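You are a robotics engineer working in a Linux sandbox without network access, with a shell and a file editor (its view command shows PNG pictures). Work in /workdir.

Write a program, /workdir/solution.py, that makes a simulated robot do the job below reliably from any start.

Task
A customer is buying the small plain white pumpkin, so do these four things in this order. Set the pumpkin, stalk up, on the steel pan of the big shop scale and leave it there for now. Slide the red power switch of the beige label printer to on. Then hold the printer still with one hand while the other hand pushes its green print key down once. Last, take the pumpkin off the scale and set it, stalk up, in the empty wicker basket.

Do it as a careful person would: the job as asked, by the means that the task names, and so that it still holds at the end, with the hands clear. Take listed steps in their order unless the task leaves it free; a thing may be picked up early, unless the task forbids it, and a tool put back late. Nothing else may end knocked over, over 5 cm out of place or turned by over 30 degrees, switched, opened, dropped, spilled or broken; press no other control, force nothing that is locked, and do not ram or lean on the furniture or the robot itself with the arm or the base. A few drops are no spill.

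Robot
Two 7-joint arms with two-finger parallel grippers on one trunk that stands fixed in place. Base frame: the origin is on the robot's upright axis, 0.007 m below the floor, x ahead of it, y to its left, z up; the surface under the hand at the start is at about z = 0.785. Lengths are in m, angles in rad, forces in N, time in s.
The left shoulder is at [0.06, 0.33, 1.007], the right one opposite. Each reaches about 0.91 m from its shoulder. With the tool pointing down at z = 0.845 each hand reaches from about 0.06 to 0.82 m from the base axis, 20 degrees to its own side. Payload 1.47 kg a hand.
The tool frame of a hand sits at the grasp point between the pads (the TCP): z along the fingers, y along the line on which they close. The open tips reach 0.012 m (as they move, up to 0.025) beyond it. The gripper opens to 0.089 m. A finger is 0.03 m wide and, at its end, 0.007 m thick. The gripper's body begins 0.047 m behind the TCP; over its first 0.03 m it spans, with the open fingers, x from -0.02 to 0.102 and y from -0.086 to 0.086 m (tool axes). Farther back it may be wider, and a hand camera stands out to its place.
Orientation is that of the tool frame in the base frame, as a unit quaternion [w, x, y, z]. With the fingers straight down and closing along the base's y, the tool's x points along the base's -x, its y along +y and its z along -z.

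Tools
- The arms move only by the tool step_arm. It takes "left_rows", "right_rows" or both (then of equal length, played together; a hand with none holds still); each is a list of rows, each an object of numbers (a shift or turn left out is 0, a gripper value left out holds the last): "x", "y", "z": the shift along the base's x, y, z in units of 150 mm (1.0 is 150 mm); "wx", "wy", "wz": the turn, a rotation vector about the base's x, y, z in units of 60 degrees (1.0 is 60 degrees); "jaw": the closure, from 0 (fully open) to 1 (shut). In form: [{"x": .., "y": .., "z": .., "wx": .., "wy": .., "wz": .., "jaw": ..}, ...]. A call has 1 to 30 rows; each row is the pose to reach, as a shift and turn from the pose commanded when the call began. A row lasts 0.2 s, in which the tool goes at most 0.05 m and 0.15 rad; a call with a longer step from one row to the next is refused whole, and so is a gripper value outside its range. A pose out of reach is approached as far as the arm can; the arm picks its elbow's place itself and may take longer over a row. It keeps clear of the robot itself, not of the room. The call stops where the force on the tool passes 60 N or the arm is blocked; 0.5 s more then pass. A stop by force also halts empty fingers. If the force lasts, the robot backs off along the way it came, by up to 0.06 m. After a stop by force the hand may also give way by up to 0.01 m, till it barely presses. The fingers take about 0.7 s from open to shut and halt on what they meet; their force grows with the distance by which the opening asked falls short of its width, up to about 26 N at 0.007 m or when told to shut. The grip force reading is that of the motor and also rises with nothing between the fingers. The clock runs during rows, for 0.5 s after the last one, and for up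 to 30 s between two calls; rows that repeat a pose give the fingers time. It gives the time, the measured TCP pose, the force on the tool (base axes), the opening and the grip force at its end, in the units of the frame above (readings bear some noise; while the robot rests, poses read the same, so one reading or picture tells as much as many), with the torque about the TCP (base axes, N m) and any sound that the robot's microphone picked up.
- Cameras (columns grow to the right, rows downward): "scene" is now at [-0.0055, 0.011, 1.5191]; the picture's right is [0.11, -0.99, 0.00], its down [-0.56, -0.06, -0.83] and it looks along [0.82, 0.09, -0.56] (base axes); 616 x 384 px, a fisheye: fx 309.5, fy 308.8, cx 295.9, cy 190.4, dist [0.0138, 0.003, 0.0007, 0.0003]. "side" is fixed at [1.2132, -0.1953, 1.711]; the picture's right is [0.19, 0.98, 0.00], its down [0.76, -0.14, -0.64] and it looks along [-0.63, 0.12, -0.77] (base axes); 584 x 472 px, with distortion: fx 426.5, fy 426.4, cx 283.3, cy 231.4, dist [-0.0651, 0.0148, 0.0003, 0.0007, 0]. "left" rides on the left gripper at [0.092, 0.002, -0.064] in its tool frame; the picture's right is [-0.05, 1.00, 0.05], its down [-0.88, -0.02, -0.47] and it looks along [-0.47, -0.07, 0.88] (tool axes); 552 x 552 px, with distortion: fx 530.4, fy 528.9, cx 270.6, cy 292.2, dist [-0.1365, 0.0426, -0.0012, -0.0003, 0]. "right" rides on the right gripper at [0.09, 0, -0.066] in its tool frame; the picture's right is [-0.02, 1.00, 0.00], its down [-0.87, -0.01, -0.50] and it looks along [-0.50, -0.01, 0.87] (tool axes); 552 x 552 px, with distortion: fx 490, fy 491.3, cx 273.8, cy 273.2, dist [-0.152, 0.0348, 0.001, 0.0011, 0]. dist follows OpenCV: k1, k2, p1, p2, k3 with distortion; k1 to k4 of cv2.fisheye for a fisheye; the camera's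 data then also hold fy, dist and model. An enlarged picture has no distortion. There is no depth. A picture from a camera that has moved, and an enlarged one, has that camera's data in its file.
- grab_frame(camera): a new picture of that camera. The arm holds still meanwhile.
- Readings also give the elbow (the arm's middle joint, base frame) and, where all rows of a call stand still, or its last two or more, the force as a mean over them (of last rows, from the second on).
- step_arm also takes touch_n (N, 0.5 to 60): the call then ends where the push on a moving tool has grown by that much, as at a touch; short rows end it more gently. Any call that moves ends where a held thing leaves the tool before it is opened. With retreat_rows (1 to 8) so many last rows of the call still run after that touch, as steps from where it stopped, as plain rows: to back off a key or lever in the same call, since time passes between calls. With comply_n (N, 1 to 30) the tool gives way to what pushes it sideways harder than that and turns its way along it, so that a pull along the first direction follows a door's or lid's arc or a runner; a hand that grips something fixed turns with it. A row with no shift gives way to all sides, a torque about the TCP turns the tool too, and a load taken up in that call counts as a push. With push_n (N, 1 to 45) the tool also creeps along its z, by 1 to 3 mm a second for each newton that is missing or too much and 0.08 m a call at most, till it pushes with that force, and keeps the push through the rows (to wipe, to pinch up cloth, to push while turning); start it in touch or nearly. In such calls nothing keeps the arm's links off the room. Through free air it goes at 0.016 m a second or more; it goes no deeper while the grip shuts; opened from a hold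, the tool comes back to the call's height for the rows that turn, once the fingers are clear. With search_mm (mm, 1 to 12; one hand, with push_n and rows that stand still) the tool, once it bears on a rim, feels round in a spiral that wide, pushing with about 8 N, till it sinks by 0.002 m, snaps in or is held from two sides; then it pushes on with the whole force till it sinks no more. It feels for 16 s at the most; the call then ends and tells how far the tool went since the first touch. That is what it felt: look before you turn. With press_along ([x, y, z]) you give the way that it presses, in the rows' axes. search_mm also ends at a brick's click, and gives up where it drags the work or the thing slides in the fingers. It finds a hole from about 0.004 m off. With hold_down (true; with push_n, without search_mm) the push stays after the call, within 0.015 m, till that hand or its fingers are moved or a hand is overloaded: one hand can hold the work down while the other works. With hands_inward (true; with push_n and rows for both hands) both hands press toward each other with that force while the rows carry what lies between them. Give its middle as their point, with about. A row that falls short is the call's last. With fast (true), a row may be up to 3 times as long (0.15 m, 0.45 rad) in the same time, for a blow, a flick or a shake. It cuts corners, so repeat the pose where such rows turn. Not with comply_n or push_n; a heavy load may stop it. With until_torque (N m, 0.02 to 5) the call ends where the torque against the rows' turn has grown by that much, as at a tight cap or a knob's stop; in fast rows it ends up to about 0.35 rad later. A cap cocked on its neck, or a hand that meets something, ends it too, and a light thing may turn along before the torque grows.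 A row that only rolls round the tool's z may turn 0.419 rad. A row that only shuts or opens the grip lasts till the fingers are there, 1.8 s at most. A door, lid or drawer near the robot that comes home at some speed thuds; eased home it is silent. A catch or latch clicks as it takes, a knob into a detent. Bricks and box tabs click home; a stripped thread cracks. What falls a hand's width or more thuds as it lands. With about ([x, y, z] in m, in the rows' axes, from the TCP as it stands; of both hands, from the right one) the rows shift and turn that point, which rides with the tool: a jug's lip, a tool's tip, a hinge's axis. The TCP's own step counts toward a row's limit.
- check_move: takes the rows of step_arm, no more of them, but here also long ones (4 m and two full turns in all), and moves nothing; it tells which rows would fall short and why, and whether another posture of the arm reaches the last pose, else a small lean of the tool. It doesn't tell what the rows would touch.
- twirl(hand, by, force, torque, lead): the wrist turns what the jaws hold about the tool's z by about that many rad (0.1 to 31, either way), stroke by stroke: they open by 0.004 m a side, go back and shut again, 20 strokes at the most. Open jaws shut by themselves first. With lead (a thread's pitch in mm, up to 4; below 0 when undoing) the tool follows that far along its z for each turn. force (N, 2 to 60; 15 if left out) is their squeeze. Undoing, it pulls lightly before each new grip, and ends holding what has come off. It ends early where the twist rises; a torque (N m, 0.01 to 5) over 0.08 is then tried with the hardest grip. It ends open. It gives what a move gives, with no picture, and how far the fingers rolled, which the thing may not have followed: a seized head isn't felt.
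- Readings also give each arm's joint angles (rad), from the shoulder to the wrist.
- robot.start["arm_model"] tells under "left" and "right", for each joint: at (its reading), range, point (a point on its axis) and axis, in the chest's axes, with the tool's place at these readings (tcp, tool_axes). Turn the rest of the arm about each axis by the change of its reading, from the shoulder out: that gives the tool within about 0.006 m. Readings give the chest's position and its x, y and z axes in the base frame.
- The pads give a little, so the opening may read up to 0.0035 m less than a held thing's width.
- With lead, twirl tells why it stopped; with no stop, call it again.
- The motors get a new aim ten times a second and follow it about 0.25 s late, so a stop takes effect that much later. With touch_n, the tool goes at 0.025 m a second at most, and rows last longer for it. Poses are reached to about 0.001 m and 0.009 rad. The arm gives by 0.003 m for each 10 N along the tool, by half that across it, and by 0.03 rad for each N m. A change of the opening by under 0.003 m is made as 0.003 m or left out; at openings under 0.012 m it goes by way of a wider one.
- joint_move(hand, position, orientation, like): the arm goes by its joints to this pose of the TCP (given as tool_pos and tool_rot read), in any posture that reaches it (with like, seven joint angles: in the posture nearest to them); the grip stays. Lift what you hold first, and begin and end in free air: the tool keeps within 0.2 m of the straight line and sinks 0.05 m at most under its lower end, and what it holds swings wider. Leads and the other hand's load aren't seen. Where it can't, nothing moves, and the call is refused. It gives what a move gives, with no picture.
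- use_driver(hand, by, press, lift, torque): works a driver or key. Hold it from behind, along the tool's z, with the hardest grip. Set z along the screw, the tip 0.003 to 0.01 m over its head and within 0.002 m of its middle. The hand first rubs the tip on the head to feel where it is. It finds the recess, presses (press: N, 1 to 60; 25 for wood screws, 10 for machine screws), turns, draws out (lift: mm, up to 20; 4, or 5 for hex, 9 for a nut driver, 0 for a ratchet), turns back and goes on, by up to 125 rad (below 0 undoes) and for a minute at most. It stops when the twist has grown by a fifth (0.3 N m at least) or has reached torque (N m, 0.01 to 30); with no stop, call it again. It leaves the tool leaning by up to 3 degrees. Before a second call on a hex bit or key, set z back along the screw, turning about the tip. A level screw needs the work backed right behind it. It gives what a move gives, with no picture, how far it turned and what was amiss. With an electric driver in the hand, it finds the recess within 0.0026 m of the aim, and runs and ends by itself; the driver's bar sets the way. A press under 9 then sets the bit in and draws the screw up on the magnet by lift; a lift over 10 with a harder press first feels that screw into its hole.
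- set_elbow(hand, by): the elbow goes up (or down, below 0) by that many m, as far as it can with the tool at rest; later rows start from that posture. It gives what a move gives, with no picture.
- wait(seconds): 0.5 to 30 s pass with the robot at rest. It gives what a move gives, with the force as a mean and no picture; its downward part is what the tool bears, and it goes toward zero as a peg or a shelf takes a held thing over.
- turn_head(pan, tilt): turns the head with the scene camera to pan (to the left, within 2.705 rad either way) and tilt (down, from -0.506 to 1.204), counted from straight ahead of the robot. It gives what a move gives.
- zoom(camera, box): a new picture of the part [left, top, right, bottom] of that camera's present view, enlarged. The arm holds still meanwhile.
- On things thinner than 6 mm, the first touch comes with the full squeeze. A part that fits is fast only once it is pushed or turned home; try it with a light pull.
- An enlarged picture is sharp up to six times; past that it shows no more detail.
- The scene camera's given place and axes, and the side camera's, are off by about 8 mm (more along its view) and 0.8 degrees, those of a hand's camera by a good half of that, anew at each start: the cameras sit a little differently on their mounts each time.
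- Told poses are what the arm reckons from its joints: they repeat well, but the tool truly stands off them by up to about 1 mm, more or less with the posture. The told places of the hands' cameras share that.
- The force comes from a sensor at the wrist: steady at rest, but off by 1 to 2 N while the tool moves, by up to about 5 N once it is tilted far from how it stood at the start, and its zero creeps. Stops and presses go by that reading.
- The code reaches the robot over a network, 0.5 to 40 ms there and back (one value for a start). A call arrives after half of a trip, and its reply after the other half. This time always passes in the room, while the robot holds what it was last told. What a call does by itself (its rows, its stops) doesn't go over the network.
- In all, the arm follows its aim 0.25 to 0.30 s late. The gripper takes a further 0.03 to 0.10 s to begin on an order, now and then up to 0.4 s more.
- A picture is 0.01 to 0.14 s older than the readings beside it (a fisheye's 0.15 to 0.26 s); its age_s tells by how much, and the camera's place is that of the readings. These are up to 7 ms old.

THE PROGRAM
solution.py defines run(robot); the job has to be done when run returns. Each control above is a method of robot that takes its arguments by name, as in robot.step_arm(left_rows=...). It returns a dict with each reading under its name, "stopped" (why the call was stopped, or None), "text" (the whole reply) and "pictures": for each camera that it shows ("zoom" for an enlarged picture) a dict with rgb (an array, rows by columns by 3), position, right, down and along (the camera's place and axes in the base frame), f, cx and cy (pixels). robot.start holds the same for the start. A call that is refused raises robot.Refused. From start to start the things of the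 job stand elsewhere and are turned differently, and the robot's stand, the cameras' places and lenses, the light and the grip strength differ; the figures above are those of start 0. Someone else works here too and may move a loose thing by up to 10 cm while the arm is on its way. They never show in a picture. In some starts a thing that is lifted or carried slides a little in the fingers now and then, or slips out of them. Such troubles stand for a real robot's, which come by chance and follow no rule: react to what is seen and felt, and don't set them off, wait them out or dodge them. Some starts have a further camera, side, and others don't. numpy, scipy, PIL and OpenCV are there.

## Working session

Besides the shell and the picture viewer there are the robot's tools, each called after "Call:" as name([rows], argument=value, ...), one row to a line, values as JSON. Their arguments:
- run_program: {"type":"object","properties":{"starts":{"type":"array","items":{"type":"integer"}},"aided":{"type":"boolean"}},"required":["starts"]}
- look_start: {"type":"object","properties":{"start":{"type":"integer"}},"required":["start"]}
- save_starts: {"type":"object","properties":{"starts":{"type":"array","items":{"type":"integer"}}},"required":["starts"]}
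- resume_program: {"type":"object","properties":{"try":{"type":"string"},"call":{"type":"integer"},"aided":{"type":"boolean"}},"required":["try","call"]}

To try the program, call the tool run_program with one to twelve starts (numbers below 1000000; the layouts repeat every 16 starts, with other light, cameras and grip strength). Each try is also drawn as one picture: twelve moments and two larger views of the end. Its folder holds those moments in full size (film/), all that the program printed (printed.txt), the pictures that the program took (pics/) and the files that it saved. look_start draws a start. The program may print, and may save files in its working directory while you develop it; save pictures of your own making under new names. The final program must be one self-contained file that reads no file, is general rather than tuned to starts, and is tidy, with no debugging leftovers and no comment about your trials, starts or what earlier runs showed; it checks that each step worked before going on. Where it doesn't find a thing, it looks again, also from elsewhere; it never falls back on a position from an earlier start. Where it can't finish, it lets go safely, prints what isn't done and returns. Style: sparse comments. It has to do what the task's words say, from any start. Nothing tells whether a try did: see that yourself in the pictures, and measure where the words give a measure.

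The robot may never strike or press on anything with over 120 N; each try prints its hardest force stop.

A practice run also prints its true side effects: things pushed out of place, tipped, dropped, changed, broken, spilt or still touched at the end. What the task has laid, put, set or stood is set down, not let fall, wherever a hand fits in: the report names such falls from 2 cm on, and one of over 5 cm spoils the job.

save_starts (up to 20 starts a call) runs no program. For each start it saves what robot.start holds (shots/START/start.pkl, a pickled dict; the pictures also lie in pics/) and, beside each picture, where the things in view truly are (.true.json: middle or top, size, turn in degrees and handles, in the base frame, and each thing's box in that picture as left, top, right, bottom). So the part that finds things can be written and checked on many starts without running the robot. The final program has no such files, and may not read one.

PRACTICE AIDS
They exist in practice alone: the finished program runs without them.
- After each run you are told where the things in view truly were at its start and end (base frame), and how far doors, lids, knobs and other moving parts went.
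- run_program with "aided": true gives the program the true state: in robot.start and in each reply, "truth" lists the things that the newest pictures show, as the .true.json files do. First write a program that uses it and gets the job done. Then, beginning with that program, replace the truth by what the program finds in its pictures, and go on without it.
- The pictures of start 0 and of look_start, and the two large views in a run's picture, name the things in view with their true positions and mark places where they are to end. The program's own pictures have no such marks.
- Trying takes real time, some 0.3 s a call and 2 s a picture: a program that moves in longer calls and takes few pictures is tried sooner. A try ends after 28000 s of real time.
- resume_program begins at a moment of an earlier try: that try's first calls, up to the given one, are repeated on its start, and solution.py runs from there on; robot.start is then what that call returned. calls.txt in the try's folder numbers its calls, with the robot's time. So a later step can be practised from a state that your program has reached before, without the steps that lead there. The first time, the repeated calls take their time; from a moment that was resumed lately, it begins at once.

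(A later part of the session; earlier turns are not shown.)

```bash
cd /workdir && cat src/4_room.py
```

```text
# ---------------------------------------------------------------- planning

def walls(inner, outer, bottom, top):
    (a, b), (c, d) = inner, outer
    return [((x0, y0, bottom), (x1, y1, top))
            for x0, x1, y0, y1 in ((a, c, -d, d), (-c, -a, -d, d), (-c, c, b, d), (-c, c, -d, -b))]


# The known things as boxes (low corner, high corner) at size 1.
BOXES = {
    "counter": [((-2, -2, -1), (2, 2, 0))],
    "scale": [((-.198, -.155, 0), (.13, .155, .072)), ((-.125, -.155, 0), (.13, .155, PAN_TOP)),
              ((.11, -.12, 0), (.25, .12, .5))],
    "basket": walls((.097, .142), (.12, .165), 0, .06) + walls((.105, .151), (.128, .172), .06, .123),
    "printer": [((-.103, -.061, 0), (.07, .061, PRINTER_TOP)), ((-.103, -.061, 0), (-.008, .061, .083)),
                ((-.026, -.018, 0), (-.014, .018, .098)), ((.07, -.02, 0), (.1, .02, .05)),
                ((.031, .0135, 0), (.057, .046, KEY[2])), ((.033, -.05, 0), (.055, -.023, SWITCH[2]))],
    "pumpkin": [((-.045, -.05, 0), (.045, .053, .068))]}


class Room:
    """The things of the job, and everything else that the hands must keep clear of."""

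    def __init__(self, relief, **things):
        self.things = dict(things, counter=Thing(relief.corner * UP))
        self.corner, self.voxel, self.counter = relief.corner, 2 * relief.CELL, relief.corner[2]
        self.top = relief.skyline()
        flat = ndimage.distance_transform_edt(abs(self.top[..., 2] - self.counter) < .006) * relief.CELL > .075
        self.bare = (self.top * [1, 1, 0] + self.counter * UP)[::12, ::12][flat[::12, ::12]]
        self.beside, self.free = np.inf, None
        self.cut_out(things)

    def cut_out(self, things):
        """Take known things out of the skyline, and measure the free space round the rest."""
        for name, thing in things.items():
            local = thing.local(self.top)[..., :2]
            low, high = np.min(BOXES[name], (0, 1))[:2], np.max(BOXES[name], (0, 1))[:2]
            self.beside = np.minimum(self.beside, np.linalg.norm(local - np.clip(local, low, high), axis=2))
        height = (self.top[..., 2] - self.counter) * (self.beside > .018)
        height = np.where(self.beside < .05, ndimage.grey_opening(height, 7), ndimage.grey_opening(height, 3))
        tall = ndimage.maximum_filter(ndimage.grey_opening(height * (height > .16), 5), 5)
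        height = np.maximum(height, tall)[::2, ::2]
        levels = np.arange(80) * self.voxel
        self.free = ndimage.distance_transform_edt((levels > height[..., None]) | (height[..., None] < .012))

    def put(self, name, thing):
        self.things[name] = thing
        if self.gap_at(thing.at(.025 * UP), ignoring=self.things) < .001:
            self.cut_out({name: thing})

    def clearance(self, balls, above=-np.inf, ignoring=()):
        """The least gap around each set of balls; what reaches no higher than above doesn't count."""
        centres = balls[..., :3]
        cells = np.moveaxis((centres - self.corner) / self.voxel, -1, 0)
        gap = ndimage.map_coordinates(self.free, cells, order=1, mode="nearest") * self.voxel
        for name, thing in self.things.items():
            local = thing.local(centres)
            for low, high in BOXES[name] if name not in ignoring else ():
                if thing.at(high)[2] > above:
                    gap = np.minimum(gap, thing.size * np.linalg.norm(local - np.clip(local, low, high), axis=-1))
        return (gap - balls[..., 3]).min(-1)

    def gap_at(self, points, ignoring=("counter", "pumpkin")):
        return self.clearance(np.insert(np.atleast_2d(points), 3, 0, axis=1), ignoring=ignoring)

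    def route(self, chain, start, end, hand, margin, other, ignoring=()):
        """Poses from above start to above end that keep margin from the room and clear of the other arm."""
        spin = np.subtract(*chain.bearing(end)) - np.subtract(*chain.bearing(start))
        tip, shift = turn_between(start[1], yawed(-spin) @ end[1]), end[0] - start[0]
        shares = np.linspace(0, 1, 4 + int(max(np.linalg.norm(shift) / .03, np.linalg.norm([*tip, spin]) / .11)))
        rots = np.array([yawed(share * spin) @ turn(share * tip) @ start[1] for share in shares])
        rises, paths = np.arange(0, .45, .01), []
        for bow in (0, .07, -.07, .14, -.14, .22, -.22):
            aside = bow * yawed(heading(shift))[:, 1]
            places = start[0] + np.outer(shares, shift) + np.outer(4 * shares * (1 - shares), aside)
            balls = placed(hand, (places + rises[:, None, None] * UP, rots))
            clear = self.clearance(balls, ignoring=ignoring) > margin
            if clear[-1].all():
                z = places[:, 2] + ndimage.maximum_filter1d(rises[np.argmax(clear, 0)], 3)
                places[:, 2] = np.minimum(np.maximum.accumulate(z), np.maximum.accumulate(z[::-1])[::-1])
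                paths.append((abs(bow) + places[:, 2].max() + places[:, 2].mean(), list(zip(places, rots))))
        for _, path in sorted(paths, key=lambda item: item[0]):
            if all(self.admits(chain, pose, hand, other) for pose in [end] + path[::-1]):
                return path
        return None

    def admits(self, chain, pose, hand, other):
        q = chain.posture(pose)
        if q is None:
            return False
        balls = chain.balls(q, hand)
        return gap_between(balls, other) > .01 and self.clearance(balls[-5:]) > .01


# A wide pumpkin fits the jaws only with their line leaning: its width at size 1 for each lean.
JAW_SPAN = .0888
WIDTHS = {-20: .0873, -10: .0866, 0: .0863, 10: .0863, 16: .0859, 22: .0854, 26: .084, 30: .0833, 33: .082, 36: .08}
TILTS = (-28, -18, -10, 0, 10, 18, 27, 36)
APPROACH = .09

# Turned over this far and stood on its edge, an upturned pumpkin rolls toward the hand and onto its base.
TURNOVER, EDGE_HEIGHT, ROLL_OUT = turn([1.85, 0, 0]), .047, .06


class Grip:
    """A way to hold the pumpkin: the lean of the jaws' line, the side that the hand comes from, and its tilt."""
    lift, margin = .035, .03

    def __init__(self, pumpkin, lean, side, tilt):
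        size, self.lean = pumpkin.size, lean
        axes = yawed(np.interp(lean, (10, 30), (0, pumpkin.face.skew))) @ turn([0, -np.radians(lean), 0])
        self.rot = axes @ pointing(side * np.pi / 2, np.radians(tilt))
        self.centre = size * pumpkin.face.centre
        aim = self.centre + side * np.interp(tilt, (-16, 16, 36), (-.005, .005, .003)) * axes[:, 1]
        lowest = (aim + OPEN_TIPS @ self.rot.T)[:, 2].min()
        self.offset = aim + axes[:, 2] * (.001 - lowest) / axes[2, 2]
        self.width = size * WIDTHS[lean]
        self.cost = (8 * shortfall(JAW_SPAN - self.width, -.0002, .0025) + (lean / 25) ** 2
                     + (max(lean - 27, 0) / 3) ** 2 * (1 + abs(tilt) / 36) + .6 * ((tilt - 8) / 20) ** 2)
        body = (size * ring(.018, .033, 6) - self.offset) @ self.rot
        self.loaded = np.vstack([OPEN_HAND, np.column_stack([body, np.full(6, .034 * size)])])

    def pose(self, foot, rot, on_edge):
        if on_edge:
            rot = rot @ TURNOVER
            foot = foot + EDGE_HEIGHT * UP - rot @ self.centre
        return foot + rot @ self.offset, rot @ self.rot

    def on(self, pumpkin):
        return self.pose(pumpkin.foot, yawed(pumpkin.yaw), pumpkin.on_edge)


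class ShoulderGrip(Grip):
    """A shallow hold from any side, good only for sliding the pumpkin."""
    lift, margin = .004, 0

    def __init__(self, pumpkin, azimuth, tilt):
        self.rot, self.cost, self.loaded = pointing(azimuth, tilt), 4 * tilt ** 2, OPEN_HAND
        self.offset = .033 * pumpkin.size * UP - .005 * self.rot[:, 2]


def handling_costs(room, arms, grips, placings):
    """For each arm, grip and placing of the pumpkin: how awkward it is to take or leave it there."""
    feet, rots = np.array([p.foot for p in placings]), np.array([yawed(p.yaw) for p in placings])
    on_edge, costs = placings[0].on_edge, np.zeros((len(arms), len(grips), len(placings)))
    retreat = APPROACH + ROLL_OUT * on_edge
    swept = np.vstack([OPEN_HAND - (0, 0, back, 0) for back in np.arange(0, retreat + .01, .03)])
    for i, grip in enumerate(grips):
        pose = grip.pose(feet, rots, on_edge)
        costs[:, i] = [np.max([arm.chain.strain(p) for p in (pose, moved(pose, .05 * UP), backed(pose, retreat))], 0)
                       for arm in arms]
        costs[:, i] += shortfall((placed(PALM, pose) @ [0, 0, 1, -1]).min(1) - feet[:, 2], .006, .015)
        near = np.isfinite(costs[:, i]).any(0)
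        gap = room.clearance(placed(swept, (pose[0][near], pose[1][near])), feet[0, 2] + .012, ["pumpkin"])
        costs[:, i, near] += 3 * shortfall(gap, -.002, .025)
    return costs


def site_costs(room, arms, grips, site):
    own = np.array([grip.cost for grip in grips])[:, None]
    return handling_costs(room, arms, grips, site) + own - [p.fit for p in site]


def on_the_way(room, arms, grips, site, later_site):
    """The site, with each placing marked down by how awkward it is to go on from there."""
    if not site or not later_site:
        return site
    onward = handling_costs(room, arms, grips, site) + site_costs(room, arms, grips, later_site).min(2, keepdims=True)
    return [replace(p, fit=p.fit - min(cost, 30)) for p, cost in zip(site, onward.min((0, 1)))]


def transfers(room, arms, grips, pumpkin, site):
    """Ways (arm, grip, placing) to bring the pumpkin to a site, the best first."""
    total = handling_costs(room, arms, grips, [pumpkin]) + site_costs(room, arms, grips, site)
    for _ in range(40):
        a, g, p = np.unravel_index(np.argmin(total), total.shape)
        if np.isinf(total[a, g, p]):
            return
        total[a, g] = np.inf
        yield arms[a], grips[g], site[p]


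STANDOFF = .008


@dataclass
class Contact:
    """An arm, the pose at which its shut fingers touch, and the way that they push."""
    arm: Arm
    pose: tuple
    way: np.ndarray
    idle: np.ndarray = None

    @property
    def poised(self):
        return moved(self.pose, -STANDOFF * self.way)

    @property
    def offset(self):
        return self.arm.pose[0] - self.pose[0]

    @property
    def force(self):
        return self.arm.read("force") - self.idle

    def ease(self, push):
        """A step toward pushing this hard and not at all sideways; True once that holds."""
        excess = self.force + push * self.way
        return np.linalg.norm(excess) < 2.5 or self.arm.shift(.0003 * excess / max(1, np.linalg.norm(excess) / 15))


def fingertip(rot, direction):
    """The part of the shut fingers' end that leads in a direction, from the TCP."""
    corners = SHUT_TIP @ np.swapaxes(rot, -1, -2)
    weights = np.exp(corners @ direction / .001)[..., None]
    return (weights * corners).sum(-2) / weights.sum(-2)


def finger_postures(yaw):
    return np.array([yawed(yaw + azimuth) @ turn([0, -tilt, 0]) @ pointing(roll, 0)
                     for azimuth in np.arange(12) * np.pi / 6 for tilt in (.15, .35, .55, .75)
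                     for roll in np.arange(8) * np.pi / 4])


def pressing(rots, spot):
    """Poses that put the shut fingers down on a spot, and their costs."""
    return (spot - fingertip(rots, -UP), rots), rots[:, 2, 1] ** 2 + 1 - rots[:, 2, 2] ** 2, -UP


def pushing(rots, spot, way):
    """Poses from which the shut fingers, reaching down to a spot, push it a level way; and their costs."""
    lead, sole = fingertip(rots, way), (SHUT_TIP @ rots[:, 2].T).min(0)
    fits = (lead[:, 2] - sole < .007) & (rots[..., 2] @ way > -.01)
    askew = 2 * (rots[..., 0] @ way) * (rots[..., 1] @ way)
    costs = np.where(fits, 2 * askew ** 2 + 1 - rots[:, 2, 2] ** 2, np.inf)
    return (spot - np.column_stack([lead[:, :2], sole]), rots), costs, way


def two_handed(room, arms, holds, push, stroke):
    """Pairs of contacts that hold the printer and work it, the best first; best of all, they oppose each other."""
    def usable(arm, poses, costs, way, reach):
        balls = np.concatenate([placed(SHUT_HAND, moved(poses, shift * way)) for shift in (-STANDOFF, reach)], 1)
        costs = (costs + arm.chain.strain(poses) + arm.chain.strain(backed(poses, APPROACH))
                 + shortfall(room.clearance(balls, ignoring=["printer"]), .005, .04)
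                 + shortfall(room.clearance(placed(SHUT_HAND[:-3], poses)), .004, .012)
                 + shortfall(-(poses[1] @ arm.lens_axis)[:, 2], .6, .8))
        if not reach:
            costs += 2 * shortfall(room.clearance(placed(SHUT_FINGERS, poses), above=panel + .002), .005, .01)
        return [(costs[i], Contact(arm, (poses[0][i], poses[1][i]), way), balls[i])
                for i in np.argsort(costs)[:120] if costs[i] < 9]

    pairs, panel = [], room.things["printer"].at(PRINTER_TOP * UP)[2]
    for (holder, pusher), hold in itertools.product((arms, arms[::-1]), holds):
        for (a, first, held), (b, second, swept) in itertools.product(usable(holder, *hold, 0),
                                                                      usable(pusher, *push, stroke + .004)):
            spread = holder.side * (backed(first.pose, .27)[0] - backed(second.pose, .27)[0])[1]
            if spread > .08:
                cost = a + b + shortfall(spread, .08, .25) + 3 * shortfall(gap_between(held, swept), .012, .035)
                pairs.append((cost + 10 * first.way @ second.way, first, second))
    for cost, first, second in sorted(pairs, key=lambda pair: pair[0])[:400]:
        q = first.arm.chain.posture(first.pose)
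        if cost < np.inf and q is not None and room.admits(second.arm.chain, second.pose, SHUT_HAND,
                                                           first.arm.chain.balls(q, SHUT_HAND)):
            yield first, second
```

```bash
cd /workdir && cat src/1_core.py
```

```text
"""Weigh the white pumpkin, switch the label printer on, print, and put the pumpkin in the basket."""
import itertools
from contextlib import suppress
from dataclasses import dataclass, replace
from functools import cache, cached_property, partial

import cv2
import numpy as np
from scipy import ndimage
from scipy.optimize import least_squares, minimize
from scipy.spatial.transform import Rotation

UP = np.array([0.0, 0.0, 1.0])


class Trouble(Exception):
    """A step could not be done."""


# ---------------------------------------------------------------- geometry

def unit(v):
    return np.asarray(v, float) / np.linalg.norm(v)


def turn(vector):
    return cv2.Rodrigues(np.asarray(vector, float))[0]


def turn_between(start, end):
    return Rotation.from_matrix(end @ start.T).as_rotvec()


def yawed(angle):
    return turn([0, 0, angle])


def heading(v):
    return np.arctan2(v[..., 1], v[..., 0])


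def wrap(angle):
    return (angle + np.pi) % (2 * np.pi) - np.pi


def at_height(p, z):
    return np.array([p[0], p[1], z])


def apart(a, b):
    return float(np.hypot(a[0] - b[0], a[1] - b[1]))


def shortfall(value, least, ample):
    """A cost that grows from 0 at ample to 1 at least, and is infinite below."""
    return np.where(value < least, np.inf, (np.maximum(ample - value, 0) / (ample - least)) ** 2)


def moved(pose, by):
    return pose[0] + by, pose[1]


def backed(pose, distance):
    return moved(pose, -distance * pose[1][..., 2])


def pointing(azimuth, tilt):
    """Tool axes with the fingers tilted from straight down toward azimuth, the camera on that side."""
    return yawed(azimuth) @ turn([0, -tilt, 0]) @ np.diag([1.0, -1.0, -1.0])


def line(start, end, step, turn_step):
    """Evenly spaced poses after start, up to end."""
    shift, spin = end[0] - start[0], turn_between(start[1], end[1])
    n = int(np.ceil(max(1, np.linalg.norm(shift) / step, np.linalg.norm(spin) / turn_step) - 1e-6))
    return [(start[0] + shift * i / n, turn(spin * i / n) @ start[1]) for i in range(1, n + 1)]


def polyline(poses, step, turn_step):
    return [pose for a, b in zip(poses, poses[1:]) for pose in line(a, b, step, turn_step)]


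# ---------------------------------------------------------------- arms

def both_sides(balls):
    return balls + [(x, -y, z, r) for x, y, z, r in balls]


# The hand as balls (x, y, z, radius) in the tool frame.
PALM = np.array(both_sides([(0, .02, -.075, .03)]) + [
    (0, 0, -.11, .047), (0, 0, -.15, .047), (0, 0, -.19, .047), (0, 0, -.245, .055),
    (.098, 0, -.076, .028), (.065, 0, -.11, .015)])
OPEN_HAND = np.vstack([PALM, both_sides([
    (.008, .047, .005, .008), (-.008, .047, .005, .008), (0, .048, -.012, .014),
    (0, .056, -.033, .017), (0, .067, -.052, .019), (0, .045, -.08, .02)])])
SHUT_HAND = np.vstack([PALM, both_sides([(0, .017, -.03, .02), (0, .022, -.055, .022)]),
                       (.007, 0, .016, .011), (-.007, 0, .016, .011), (0, 0, -.002, .018)])
SHUT_TIP = np.array([(x, y, .0245) for x in (-.015, .015) for y in (-.007, .007)])
SHUT_FINGERS = np.array([(x, y, .0245 - back, .12 * back) for x in (-.015, -.005, .005, .015)
                         for y in (-.007, .007) for back in np.linspace(0, .03, 5)])
OPEN_TIPS = np.array([(x, y, .0105) for x in (-.015, .015) for y in (-.0515, .0515)])


def placed(balls, pose):
    centres = pose[0][..., None, :] + balls[:, :3] @ np.swapaxes(pose[1], -1, -2)
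    return np.concatenate([centres, balls[:, 3:] + 0 * centres[..., :1]], -1)


def gap_between(a, b):
    return float((np.linalg.norm(a[:, None, :3] - b[:, :3], axis=2) - a[:, None, 3] - b[:, 3]).min())


class Chain:
    """Kinematics of one arm."""

    def __init__(self, model, chest):
        self.rest = np.array(model["at"])
        self.low, self.high = np.array(model["range"]).T + [[.04], [-.04]]
        self.points = np.array(model["point"]) + chest
        self.axes = np.array([unit(a) for a in model["axis"]])
        self.tcp = np.array(model["tcp"]) + chest
        self.tool = Rotation.from_matrix(np.array(model["tool_axes"]).T).as_matrix()
        self.shoulder, elbow, wrist = self.points[[0, 3, 5]]
        self.length = np.linalg.norm(elbow - self.shoulder) + np.linalg.norm(wrist - elbow)
        offset = (self.tcp - wrist) @ self.tool
        self.wrist_back, self.wrist_aside = offset[2], np.hypot(*offset[:2])

    def forward(self, q):
        rot, shift, points, axes = np.eye(3), np.zeros(3), np.empty((7, 3)), np.empty((7, 3))
        for i, angle in enumerate(q - self.rest):
            points[i], axes[i] = rot @ self.points[i] + shift, rot @ self.axes[i]
            rot = rot @ turn(self.axes[i] * angle)
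            shift = points[i] - rot @ self.points[i]
        return rot @ self.tcp + shift, rot @ self.tool, points, axes

    def spare_reach(self, pose):
        z = pose[1][..., 2]
        v = pose[0] - self.wrist_back * z - self.shoulder
        return self.length - np.hypot((v * z).sum(-1), np.linalg.norm(np.cross(v, z), axis=-1) - self.wrist_aside)

    def bearing(self, pose):
        """The wrist's heading from the shoulder, and the hand's roll away from that."""
        out = heading(pose[0] - self.wrist_back * pose[1][..., 2] - self.shoulder)
        return out, wrap(out - heading(np.cross(UP, pose[1][..., 1])))

    def strain(self, pose):
        """How near a pose lies to the arm's limits."""
        spare, roll = self.spare_reach(pose), abs(self.bearing(pose)[1])
        return shortfall(spare, .012, .05) + shortfall(self.length - spare, .17, .23) + shortfall(-roll, -2.7, -1.5)

    def solve(self, pose, q, elbow_up=0.0):
        q = np.array(q, float)
        for i in range(50):
            p, rot, points, axes = self.forward(q)
            error = np.r_[pose[0] - p, .3 * cv2.Rodrigues(pose[1] @ rot.T)[0][:, 0]]
            jac = np.vstack([np.cross(axes, p - points).T, .3 * axes.T])
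            inverse = jac.T @ np.linalg.inv(jac @ jac.T + 1e-4 * np.eye(6))
            wish = -np.eye(7)[2] * q[2] * elbow_up * (i < 35)
            change = inverse @ (error - jac @ wish) + wish
            q = np.clip(q + change * min(1, .4 / (abs(change).max() + 1e-9)), self.low, self.high)
            if abs(change).max() < 3e-3:
                break
        return q if np.linalg.norm(error) < .002 else None

    def posture(self, pose):
        """Elbow-up joint angles for a pose, or None."""
        if self.spare_reach(pose) < .004:
            return None
        out, roll = np.multiply(self.bearing(pose), self.axes[0, 2])
        return self.solve(pose, [out, 0, 0, 1.8, 0, 1.3, roll], elbow_up=.5)

    def balls(self, q, hand):
        p, rot, points, _ = self.forward(q)
        limbs = np.vstack([np.linspace(points[0], points[3], 5), np.linspace(points[3], points[5], 7)])
        return np.vstack([placed(hand, (p, rot)), np.column_stack([limbs, np.full(12, .065)])])


class Arm:
    """One arm with its gripper and camera."""

    def __init__(self, robot, name, readings):
        self.robot, self.name, self.readings = robot, name, readings
        self.side = 1 if name == "left" else -1
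        self.chain = Chain(readings["arm_model"][name], np.array(readings["chest position"]))
        p, rot = self.pose
        self.mount = np.zeros(6)
        self.views, self.clicks, self.unladen = [], 0, 0.0
        first = self.keep(readings["pictures"][name])
        self.lens_place, self.lens_axis = (first.place - p) @ rot, first.axes[:, 2] @ rot

    def read(self, what):
        return np.array(self.readings[f"{self.name}_{what}"], float)

    @property
    def pose(self):
        return self.read("tool_pos"), Rotation.from_quat(np.roll(self.read("tool_rot"), -1)).as_matrix()

    @property
    def angles(self):
        return self.read("joint angles")

    @property
    def wound(self):
        """Whether the shoulder has wound itself away from the elbow-up posture."""
        return abs(self.angles[2]) > 1.3

    @property
    def hand(self):
        return OPEN_HAND if self.read("width") > .02 else SHUT_HAND

    def play(self, rows, **options):
        self.readings.update(self.robot.step_arm(**{f"{self.name}_rows": rows}, **options))
        self.clicks += "click" in self.readings["text"].partition("heard")[2]
        return self.readings["stopped"]

    def rows(self, poses):
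        p, rot = self.pose
        steps = [np.r_[(pose[0] - p) / .15, turn_between(rot, pose[1]) / (np.pi / 3)] for pose in poses]
        return [dict(zip(("x", "y", "z", "wx", "wy", "wz"), step.tolist())) for step in steps]

    def move(self, *poses, step=.04, turn_step=.13, **options):
        """Go through the poses along straight lines; returns why it stopped, or None."""
        path = polyline([self.pose, *poses], step, turn_step)
        for i in range(0, len(path), 22):
            stopped = self.play(self.rows(polyline([self.pose, *path[i:i + 22]], .048, .145)[:30]), **options)
            if stopped:
                return stopped
        return None

    def shift(self, by, **options):
        return self.move(moved(self.pose, by), **options)

    def go(self, *poses, **options):
        """Move through free air; False if the arm falls short."""
        if self.move(*poses, **options):
            raise Trouble(f"the {self.name} arm was stopped on its way")
        askew = np.linalg.norm(turn_between(self.pose[1], poses[-1][1]))
        return self.distance_to(poses[-1]) < .01 and askew < .06

    def reaches(self, path):
        rows = self.rows(path[::-(len(path) // 30 + 1)][::-1])
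        return "fall short" not in self.robot.check_move(**{f"{self.name}_rows": rows})["text"]

    def distance_to(self, pose):
        return np.linalg.norm(self.pose[0] - pose[0])

    def rest(self, counter):
        return np.array([.32, .68 * self.side, counter + TALLEST + .12]), pointing(.9 * self.side, .3)

    def swing(self, pose):
        """Go to a pose by the joints, ending with the elbow up."""
        q = self.chain.posture(pose)
        if q is None:
            raise Trouble(f"the {self.name} arm has no posture for a pose on its way")
        quaternion = np.roll(Rotation.from_matrix(pose[1]).as_quat(), 1)
        self.readings.update(self.robot.joint_move(
            hand=self.name, position=pose[0].tolist(), orientation=quaternion.tolist(), like=q.tolist()))
        if self.readings["stopped"]:
            raise Trouble(f"the {self.name} arm was stopped on its way")

    def jaw(self, closure):
        self.play([{"jaw": closure}] * 2)
        return float(self.read("width"))

    def steady_force(self):
        self.play([{"z": 0.0}] * 4)
        return self.read("mean force")

    def load(self):
        return self.unladen - self.steady_force()[2]

    def look(self):
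        self.readings.update(self.robot.wait(seconds=.5))
        return self.keep(self.robot.grab_frame(camera=self.name)["pictures"][self.name])

    def keep(self, picture):
        view, (p, rot), half = View(picture, self.mount), self.pose, float(self.read("width")) / 2
        tip = .03 - .29 * half
        finger = np.array([(x, half + y, z) for x in (-.02, .02)
                           for y, z in ((-.005, tip), (.013, tip), (-.005, -.045), (.04, -.045))])
        for side in (1, -1):
            view.hide(p + finger * [1, side, 1] @ rot.T)
        self.views.append(view)
        return view

    def viewing(self, eye, target, azimuth):
        """The tool pose that puts the camera at eye, looking at target."""
        rot = pointing(azimuth, .52)
        now, wanted = rot @ self.lens_axis, unit(np.subtract(target, eye))
        axis = np.cross(now, wanted)
        rot = turn(axis / np.sinc(np.arccos(np.clip(now @ wanted, -1, 1)) / np.pi)) @ rot
        return np.asarray(eye) - rot @ self.lens_place, rot


# ---------------------------------------------------------------- pictures

class View:
    """A hand camera's picture, freed of distortion. mount is that camera's correction, shared by its views."""

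    def __init__(self, picture, mount):
        self.mount = mount
        self.told_place = np.array(picture["position"], float)
        self.told_axes = np.column_stack([picture[k] for k in ("right", "down", "along")])
        lens = np.array([[picture["f"], 0, picture["cx"]],
                         [0, picture.get("fy", picture["f"]), picture["cy"]], [0, 0, 1]], float)
        border = 24
        self.lens = lens + [[0, 0, border], [0, 0, border], [0, 0, 0]]
        rows, columns = picture["rgb"].shape[:2]
        tools = cv2.fisheye if picture.get("model") == "fisheye" else cv2
        u, v = tools.initUndistortRectifyMap(lens, np.array(picture.get("dist", [0] * 5), float), np.eye(3),
                                             self.lens, (columns + 2 * border, rows + 2 * border), cv2.CV_32FC1)
        self.rgb = cv2.remap(np.asarray(picture["rgb"], np.uint8), u, v, cv2.INTER_CUBIC,
                             borderMode=cv2.BORDER_REPLICATE)
        self.valid = np.uint8((u > 1) & (u < columns - 2) & (v > 1) & (v < rows - 2))

    @property
    def place(self):
        return self.told_place + self.told_axes @ self.mount[:3]

    @property
    def axes(self):
        return self.told_axes @ turn(self.mount[3:])

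    def project(self, points):
        q = (np.asarray(points) - self.place) @ self.axes @ self.lens.T
        return q[..., :2] / np.maximum(q[..., 2:], 1e-3)

    def hide(self, points):
        cv2.fillConvexPoly(self.valid, cv2.convexHull(np.int32(self.project(points))), 0)

    def sample(self, image, points):
        """The values of image at points in space; zero where they are not in sight."""
        pixels = np.float32(self.project(points).reshape(-1, 2))
        count = len(pixels)
        pixels = np.resize(pixels, (count // 1000 + 1, 1000, 2))
        values = cv2.remap(image, pixels, None, cv2.INTER_LINEAR)
        values[cv2.remap(self.valid, pixels, None, cv2.INTER_NEAREST) == 0] = 0
        return values.reshape(-1, *image.shape[2:])[:count].reshape(np.shape(points)[:-1] + image.shape[2:])

    def rays(self, pixels):
        pixels = np.asarray(pixels, float)
        return np.concatenate([pixels, np.ones_like(pixels[..., :1])], -1) @ (self.axes @ np.linalg.inv(self.lens)).T

    def on_plane(self, pixels, z):
        rays, place = self.rays(pixels), self.place
        return place + rays * (z - place[2]) / rays[..., 2:]

    def flatten(self, image, corner, cell, shape):
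        """image as seen on the level plane through corner; rows run along x, columns along y."""
        plane = np.column_stack([[0, cell, 0], [cell, 0, 0], corner - self.place])
        return cv2.warpPerspective(image, self.lens @ self.axes.T @ plane, shape[::-1],
                                   flags=cv2.INTER_LINEAR | cv2.WARP_INVERSE_MAP)

    @cached_property
    def tones(self):
        """Log brightness, red against green, and yellow against blue."""
        r, g, b = cv2.split(np.log(cv2.GaussianBlur(np.float32(self.rgb), (0, 0), .8) + 12))
        return cv2.merge([(r + g + b) / 3, r - g, (r + g) / 2 - b])

    @cached_property
    def detail(self):
        """Fine structure with evened-out contrast."""
        light = self.tones[..., 0].copy()
        fine = light - cv2.GaussianBlur(light, (0, 0), 3)
        return fine / np.sqrt(cv2.GaussianBlur(fine * fine, (0, 0), 4) + .012 ** 2) * self.valid

    @cached_property
    def features(self):
        grey = cv2.cvtColor(self.rgb, cv2.COLOR_RGB2GRAY)
        sift = cv2.SIFT_create(contrastThreshold=.012, enable_precise_upscale=True)
        points = sift.detect(grey, cv2.erode(self.valid, np.ones((9, 9))))
        strongest = {(int(k.pt[0] // 14), int(k.pt[1] // 14)): k for k in sorted(points, key=lambda k: k.response)}
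        points, descriptors = sift.compute(grey, list(strongest.values()))
        return np.array([k.pt for k in points]), descriptors
```

```bash
cd /workdir && cat src/3_things.py; cat dev/exp_drop.py; cat dev/tr.sh; cat dev/trace.py
```

```text
# ---------------------------------------------------------------- finding things

@dataclass(eq=False)
class Thing:
    """The point under a thing's middle, its turn, its size against its model, and how well the model fits."""
    foot: np.ndarray
    yaw: float = 0.0
    size: float = 1.0
    fit: float = 0.0
    face: "Face" = None
    on_edge: bool = False

    def at(self, points):
        return self.foot + self.size * np.asarray(points) @ yawed(self.yaw).T

    def local(self, points):
        return (np.asarray(points) - self.foot) @ yawed(self.yaw) / self.size

    def fitted(self, score, step):
        def varied(x):
            return Thing(self.foot + [x[0], x[1], 0], self.yaw + 12 * x[2], self.size + 6 * x[3], face=self.face)

        options = dict(initial_simplex=np.vstack([np.zeros(4), np.eye(4) * step]), xatol=step / 30, fatol=1)
        best = minimize(lambda x: -score(varied(x)), np.zeros(4), method="Nelder-Mead", options=options)
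        return replace(varied(best.x), fit=-best.fun)


def best_of(things, least):
    return max((thing for thing in things if thing.fit > least), key=lambda thing: thing.fit, default=None)


def grid(xs, ys, zs):
    return np.array(list(itertools.product(*map(np.atleast_1d, (xs, ys, zs)))), float)


def ring(radius, z, count):
    angles = np.arange(count) * 2 * np.pi / count
    return np.column_stack([radius * np.cos(angles), radius * np.sin(angles), np.full(count, z)])


def frame(low, high, z, count):
    """Points along the sides of a level rectangle, and their outward normals."""
    xs, ys = np.linspace(low, high, count + 2)[1:-1].T
    points = np.vstack([grid(low[0], ys, z), grid(high[0], ys, z), grid(xs, low[1], z), grid(xs, high[1], z)])
    return points, np.repeat([[-1, 0, 0], [1, 0, 0], [0, -1, 0], [0, 1, 0]], count, axis=0)


def steps_across(view, thing, edges, gap):
    """How the tones just inside a thing's edges differ from those just outside."""
    points, normals = edges
    inside, outside = view.sample(view.tones, thing.at([points - gap * normals, points + gap * normals]))
    return (inside - outside) * (inside * outside != 0)


def spots(view, mix, radius, z, count):
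    """The places at height z where a patch of that radius stands out most in a mix of the tones."""
    sigma = .7 * radius * view.lens[0, 0] / max(view.place[2] - z, .05)
    image = view.tones @ np.float32(mix)
    peak = (cv2.GaussianBlur(image, (0, 0), sigma) - cv2.GaussianBlur(image, (0, 0), 2 * sigma)) * view.valid
    rows, columns = np.nonzero((peak == ndimage.maximum_filter(peak, int(4 * sigma) | 1)) & (peak > 0))
    order = np.argsort(-peak[rows, columns])[:count]
    return view.on_plane(np.column_stack([columns, rows])[order], z)


# Models at size 1. The scale's x points away from its front, the basket's along its short side.
PAN_HALF, PAN_TOP = np.array([.11, .148]), .1055
SCALE_MARKS = np.vstack([
    grid(np.linspace(-.1, .09, 12), (-.153, .153), .102), grid(-.12, np.linspace(-.14, .14, 15), .094),
    grid((-.162, -.156), (-.063, -.057), .066), grid(-.16, np.linspace(.065, .095, 4), .063)])
BASKET_HALF, BASKET_RIM, BASKET_FLOOR = np.array([.12, .164]), .118, .009
BASKET_MARKS = np.vstack([frame(-BASKET_HALF, BASKET_HALF, BASKET_RIM, 10)[0],
                          frame((-.08, -.12), (.08, .12), BASKET_FLOOR, 4)[0]])

# The printer's x points to its front; the switch slides along y, toward the key.
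PRINTER_TOP, KEY_STROKE, SWITCH_STROKE = .075, .004, .016
KEY, SWITCH = np.array([.044, .03, .0875]), np.array([.044, -.044, .0928])
SWITCH_SIDE, FAR_WALL = np.array([.044, -.0495, .08]), np.array([.044, .063, .061])
PANEL_EDGES = frame((-.0095, -.06), (.07, .06), PRINTER_TOP, 12)
KEY_EDGES = frame(KEY[:2] - (.013, .016), KEY[:2] + (.013, .016), KEY[2] - .001, 5)


class Face:
    """An end of the pumpkin from above: the brown eye in its middle, its outline (in mm) and where to grip it."""

    def __init__(self, eye, centre, skew, waist, radii):
        self.eye, self.centre, self.skew, self.waist = np.array(eye), np.array(centre), skew, waist * UP
        self.edges = ring(np.divide(radii, 1000), waist, len(radii)), ring(1, 0, len(radii))


# The pumpkin is narrowest along its x.
STALK_UP = Face((.0035, .0035, .0604), (-.0006, .002, .0325), .14, .04, [
    42.7, 43.5, 44.0, 44.4, 44.6, 43.9, 42.5, 44.5, 47.4, 49.0, 48.9, 47.3, 48.9, 50.8, 51.9,
    53.2, 53.6, 51.4, 49.8, 51.7, 52.2, 51.1, 49.7, 47.9, 45.6, 43.1, 43.4, 43.9, 44.0, 43.9,
    42.9, 42.5, 44.9, 46.7, 47.3, 47.2, 46.1, 44.5, 44.4, 45.6, 46.4, 47.0, 47.5, 47.3, 46.3,
    45.1, 47.9, 50.6, 51.9, 52.1, 51.8, 51.3, 49.5, 47.2, 48.4, 47.9, 46.4, 44.5, 41.7, 41.3])
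STALK_DOWN = Face((.0014, -.0022, .0598), (.0009, .001, .03), -.14, .032, [
    44.0, 45.2, 45.7, 45.4, 44.1, 44.3, 46.0, 47.5, 48.6, 49.6, 49.6, 48.7, 46.6, 48.2, 49.2,
    49.4, 50.6, 50.2, 48.5, 49.3, 50.1, 49.3, 47.9, 46.1, 43.5, 43.2, 44.4, 44.7, 44.2, 43.5,
    42.4, 41.3, 42.6, 45.3, 47.2, 48.4, 49.3, 49.0, 47.7, 49.5, 51.3, 51.8, 51.4, 50.6, 48.6,
    46.0, 45.9, 47.1, 47.3, 46.7, 46.1, 45.2, 43.9, 44.4, 45.9, 46.5, 46.5, 46.3, 44.9, 43.0])
BROWN = np.array([-.5, .7, 1])


def find_in_relief(relief, marks, yaws, sizes, least):
    """The placing of a model at which the relief best bears out its marks."""
    coarse = ndimage.maximum_filter(relief.agreement, 3)[:, ::2, ::2]
    rows, columns = coarse.shape[1:]
    coarse, guesses = np.pad(coarse, [(0, 0), (32, 32), (32, 32)]), []
    for yaw, size in itertools.product(yaws, sizes):
        offsets = Thing(np.zeros(3), yaw, size).at(marks) / relief.CELL / [2, 2, 1]
        total = sum(coarse[k, i:i + rows, j:j + columns] for i, j, k in np.int32(offsets + [32.5, 32.5, .5]))
        cell = at_height(np.unravel_index(np.argmax(total), total.shape), 0)
        guesses.append(Thing(relief.corner + 2 * relief.CELL * cell, yaw, size, total.max()))
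    guesses.sort(key=lambda thing: -thing.fit)
    return best_of((guess.fitted(lambda thing: relief.agreement_at(thing.at(marks)).mean(), .004)
                    for guess in guesses[:4]), least)


def find_scale(relief):
    return find_in_relief(relief, SCALE_MARKS, np.arange(-.6, .61, .06), np.arange(.88, 1.13, .03), .25)


def find_basket(relief, size):
    return find_in_relief(relief, BASKET_MARKS, np.arange(-1.56, 1.57, .06), size * np.array([.97, 1, 1.03]), .25)


def printer_score(view, gap, thing):
    panel = steps_across(view, thing, PANEL_EDGES, gap) @ [1, 0, -1]
    key = steps_across(view, thing, KEY_EDGES, gap) @ [-.5, -1, 0]
    return sum(np.tanh(steps / .5).sum() / max(np.count_nonzero(steps), .6 * len(steps)) for steps in (panel, key))


def find_printer(views, counter, size, last=None):
    """The printer, known by a green key on a pale panel."""
    guesses = [(np.inf, views[0], last)] if last else []
    for view in views:
        for key in spots(view, (0, -1, 0), .014 * size, counter + KEY[2] * size, 3):
            for yaw in np.arange(0, 2 * np.pi, .12):
                thing = Thing(key - size * yawed(yaw) @ KEY, yaw, size)
                guesses.append((printer_score(view, .005, thing), view, thing))
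    found = []
    for _, view, thing in sorted(guesses, key=lambda guess: -guess[0])[:3]:
        for gap in (.003, .0012):
            thing = thing.fitted(partial(printer_score, view, gap), gap / 2)
        found.append(thing)
    return best_of(found, .6)


def switch_travel(view, printer):
    """How far the switch stands toward on, as a share of its stroke; None if it isn't seen."""
    along = np.arange(-.01, .03, .0005)
    tones = view.sample(view.tones, printer.at(SWITCH + grid(np.linspace(-.005, .005, 5), along, -.002)))
    red = np.ma.masked_equal(tones[:, 1], 0).reshape(5, -1).mean(0)
    red = (red - red.min()).filled(0)
    knob = along[red > max(red.max() / 2, .15)]
    return float(knob.mean() / SWITCH_STROKE) if 16 < len(knob) < 40 else None


def find_eyes(view, support, size):
    """Places that look like a brown eye amid a disc of plain white skin, and how much so."""
    eyes = spots(view, BROWN, .005 * size, support + STALK_UP.eye[2] * size, 250)
    skin = np.vstack([ring(.013, 0, 12), ring(.023, 0, 18), ring(.033, -.005, 24)])
    around, beyond = (np.ma.masked_equal(view.sample(view.tones, eyes[:, None] + size * points), 0)
                      for points in (skin, ring(.062, -.025, 24)))
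    tone = np.ma.median(around, axis=1)
    brown = (view.sample(view.tones, eyes) - tone).dot(BROWN)
    mottle = around.std(axis=1).dot([.3, 1, 1])
    bounded = .4 + np.tanh(np.ma.median(abs(beyond - tone[:, None]).sum(2), axis=1) / .6)
    lighter, _, yellower = (tone - np.median(view.tones[::4, ::4], axis=(0, 1))).T
    white = np.exp(3 * np.minimum(lighter - .25, 0) - 2 * np.maximum(yellower, -.3))
    return eyes, (white * bounded * brown / (mottle + .02)).filled(0) * (around[..., 0].count(axis=1) > 30)


def eye_in_place(view, pumpkin):
    shifts = np.linspace(-.005, .005, 11)
    probes = pumpkin.at(pumpkin.face.eye + grid(shifts, shifts, 0))[:, None] + np.vstack([ring(.002, 0, 6), ring(.01, 0, 12)])
    brown = view.sample(view.tones, probes) @ BROWN
    return (brown[:, :6].mean(1) - np.percentile(brown[:, 6:], 80, axis=1)).max() > .3


def amid_wicker(view, pumpkin):
    """Whether a strong weave shows all round the pumpkin."""
    patches = ring(.08, 0, 12)[:, None] + grid(*[np.linspace(-.008, .008, 9)] * 2, 0)
    light = view.sample(view.tones, pumpkin.at(patches))[..., 0]
    return np.percentile(abs(np.diff(light)).mean(1), 25) > .07


def outline_contrast(view, gap, pumpkin):
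    return np.linalg.norm(steps_across(view, pumpkin, pumpkin.face.edges, gap) * [1, 1.5, 1.5], axis=1)


def fit_outline(view, eye, size):
    """The pumpkin that best explains the edges round an eye; its fit is the share of its outline that shows."""
    def score(gap, thing):
        return np.tanh(outline_contrast(view, gap, thing) / .25).mean()

    found = []
    for face in (STALK_UP, STALK_DOWN):
        turns = [Thing(eye - size * yawed(yaw) @ face.eye, yaw, size, face=face) for yaw in np.arange(0, 6.28, .09)]
        scores = np.array([score(.0022, thing) for thing in turns])
        peaks = scores * (scores == ndimage.maximum_filter1d(scores, 5, mode="wrap"))
        rough = best_of((turns[i].fitted(partial(score, .0018), .0012) for i in np.argsort(-peaks)[:6]), -1)
        fine = rough.fitted(partial(score, .0009), .0005)
        on, *off = (outline_contrast(view, .0009, replace(fine, size=fine.size * k)) for k in (1, .94, 1.06))
        found.append(replace(fine, fit=np.mean(on > sum(off))))
    return best_of(found, -1)


def find_pumpkins(views, support, size):
    """What may be the pumpkin on a surface at height support."""
    seen = [(view, *eye) for view in views for eye in zip(*find_eyes(view, support, size)) if eye[1] > 1]
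    if not seen:
        return []
    views, eyes, likeness = map(np.array, zip(*seen))
    distances = np.linalg.norm(eyes[:, None] - eyes, axis=2)
    votes, found = (distances < .006) @ likeness, []
    while votes.any() and len(found) < 8 and not best_of(found, .75):
        same = distances[np.argmax(votes)] < .006
        votes[same] = 0
        view, eye = min(zip(views[same], eyes[same]), key=lambda pair: apart(pair[0].place, pair[1]))
        found.append(fit_outline(view, eye, size))
    return [thing for thing in found if abs(thing.size / size - 1) < .06]


def run(robot):
    job = Job(robot); rng = np.random.default_rng(int(1e4 * robot.start['left_tool_pos'][0]) + _SEED); state = dict(drop=False)
    carry = Job.carry
    def truth():
        t = [t for t in robot.grab_frame(camera='scene').get('truth', []) if t.get('name') == 'white pumpkin']
        return t and (t[0]['centre'][:2], round(t[0]['centre'][2] - job.room.counter, 3).item(), t[0]['tilt'])
    def dropping(self, arm, path, goal):
        if not state['drop']:
            return carry(self, arm, path, goal)
        state['drop'] = False
        fine = polyline([arm.pose] + path[1:-1], .01, .06); k = rng.integers(len(fine) // 6, len(fine))
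        rows = arm.rows(polyline([arm.pose] + fine[1:k + 1:2], .021, .125))
        if len(rows) > 8:
            arm.move(*fine[1:k - 11:2], step=.021, turn_step=.125); rows = arm.rows(polyline([arm.pose] + fine[k - 10:k + 1:2], .025, .14))
        for r in rows[-3:]: r['jaw'] = 0
        arm.play(rows); at = arm.pose[0] - self.room.counter * UP
        arm.play([{'z': 0.0}] * 8)
        if arm.load() > 1.2:
            arm.jaw(1); print('stuck'); return carry(self, arm, [arm.pose] * 4 + fine[k::2] + path[-3:], goal)
        self.things['pumpkin'].foot = at_height(arm.pose[0], self.support_under(arm.pose[0])[1])
        self.release(arm); self.park(arm); t = truth()
        print('DROP', at.round(2), '->', t); _p('DROP', at, t)
        return False
    Job.carry = dropping
    job.look_around()
    try:
        for step in [job.weigh, job.pack] * _ROUNDS:
            state['drop'] = True; step()
    except Trouble as e:
        print('FAILED', e, truth())
    job.stand_clear()
_SEED, _ROUNDS = 0, 3
#!/bin/bash
# tr.sh rundirs : the key events of traced runs
for d in "$@"; do echo "== $d"; grep -a 'SEE\|PLAN\|PICK\|STOP\|DROP\|STANDS.*False' $d/trace.txt | cut -c1-${W:-135} | uniq -c | sed 's/^ *1 //'; done


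import sys as _s
_T = open('trace.txt', 'w')
def _p(*a):
    print(*a, file=_T, flush=True)
def _wrap(cls, name, after):
    f = getattr(cls, name)
    def g(self, *a, **k):
        r = f(self, *a, **k); after(self, r, *a, **k); return r
    setattr(cls, name, g)
def _where():
    f, n = _s._getframe(3), []
    while f:
        if f.f_code.co_name not in ('g', 'move', 'shift', 'go', 'run', '<module>') and 'self' in f.f_locals: n.append(f.f_code.co_name)
        f = f.f_back
    return '<'.join(n[:2])
def _play(self, r, rows, **k):
    t = self.readings['text']; heard = t[t.find('heard'):].split('\n')[0][:40] if 'heard' in t else ''
    _p('%6.1f' % self.readings['clock'], self.name[0], _where(), len(rows), k or '', 'p', self.pose[0], 'F', np.round(self.read('force'), 1), 'w', self.read('width'), 'oF', np.round(self.readings[('left' if self.name == 'right' else 'right') + '_force']), 'j3 %.1f' % self.angles[2], heard, '' if not r else 'TOUCH' if 'as was asked' in r else 'STOP ' + r[:90])
_wrap(Arm, 'play', _play)
def _plan(self, r, *a):
    arm, g, path, goal = r
    _p('PLAN', arm.name, 'lean', getattr(g, 'lean', 'SLIDE'), 'tilt %d' % np.degrees(np.arccos(-g.rot[2, 2])), 'grasp', g.on(self.things['pumpkin'])[0], 'side %d' % np.sign(g.rot[1, 0]), 'to', path[-1][0], 'EDGE' * goal.on_edge, 'top %.3f' % max(p[0][2] for p in path))
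_wrap(Job, 'plan', _plan)
_wrap(Job, 'pumpkin_in', lambda self, r, *a: _p('SEE pumpkin', r and '%s %s yaw %.0f size %.3f fit %.2f' % (r.foot, 'up' if r.face is STALK_UP else 'DOWN', np.degrees(wrap(r.yaw - 2.88)), r.size, r.fit)))
_wrap(Job, 'printer_in', lambda self, r, v: _p('SEE printer', r and '%s yaw %.1f size %.3f fit %.2f switch %s' % (r.foot, np.degrees(wrap(r.yaw + 1.571)), r.size, r.fit, switch_travel(v, r))))
def _stands(self, r, arm):
    p = self.things['printer']; n = p.fitted(partial(printer_score, arm.views[-1], .003), .001)
    _p('STANDS', arm.name, r, 'fit %.2f' % n.fit, n.at(KEY) - p.at(KEY))
_wrap(Job, 'printer_stands', _stands)
_survey = survey
def survey(arms):
    _LOG['relief'] = relief = _survey(arms)
    _LOG['mounts'] = [a.mount.copy() for a in arms]; _LOG['counter'] = relief.corner[2]
    globals()['_relief'] = _LOG.pop('relief')
    return relief
def _rec(self, r):
    relief = _relief
    _p('SURVEY', 'counter %.4f' % relief.corner[2], *['%s %s %.0f %.3f %.2f;' % (n, t.foot[:2], np.degrees(wrap(t.yaw)), t.size, t.fit) for n, t in self.things.items()])
    h = (self.room.free == 0).sum(2) * self.room.voxel
    a = np.hstack([cv2.resize(relief.skyline()[::-1, ::-1, 2] - relief.corner[2], h.shape[::-1], interpolation=0), h[::-1, ::-1]])
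    cv2.imwrite('sky.png', cv2.resize(cv2.applyColorMap(np.uint8(np.clip(a / .3, 0, 1) * 255), cv2.COLORMAP_TURBO), None, fx=2, fy=2, interpolation=0))
_wrap(Job, 'look_around', _rec)
def _pick(self, r, arm, g, tol):
    pose = g.on(self.things['pumpkin']); s = self.things['pumpkin'].size
    _p('PICK', r, 'lean', g.lean, 'tilt %d' % np.degrees(np.arccos(-g.rot[2, 2])), 'side %d' % np.sign(g.rot[1, 0]), 'size %.3f' % s, 'w/s %.4f' % (arm.read('width') / s), 'off(tool)', np.round(1000 * (arm.pose[0] - pose[0]) @ pose[1], 1), 'grip', arm.read('grip_force'))
_wrap(Job, 'pick', _pick)
_plan0 = Job.plan
def _snap(self, *a):
    def plain(t): return dict(t.__dict__, face=t.face and ('STALK_UP' if t.face is STALK_UP else 'STALK_DOWN'))
    D = dict(self.room.__dict__, things={k: plain(t) for k, t in self.things.items()}, free=None)
    _LOG.setdefault('plans', []).append((D, {k: v for k, v in self.readings.items() if k != 'pictures'}, list(self.jammed)))
    _LOG['lenses'] = [(a.lens_place, a.lens_axis) for a in self.arms]
    return _plan0(self, *a)
Job.plan = _snap
```

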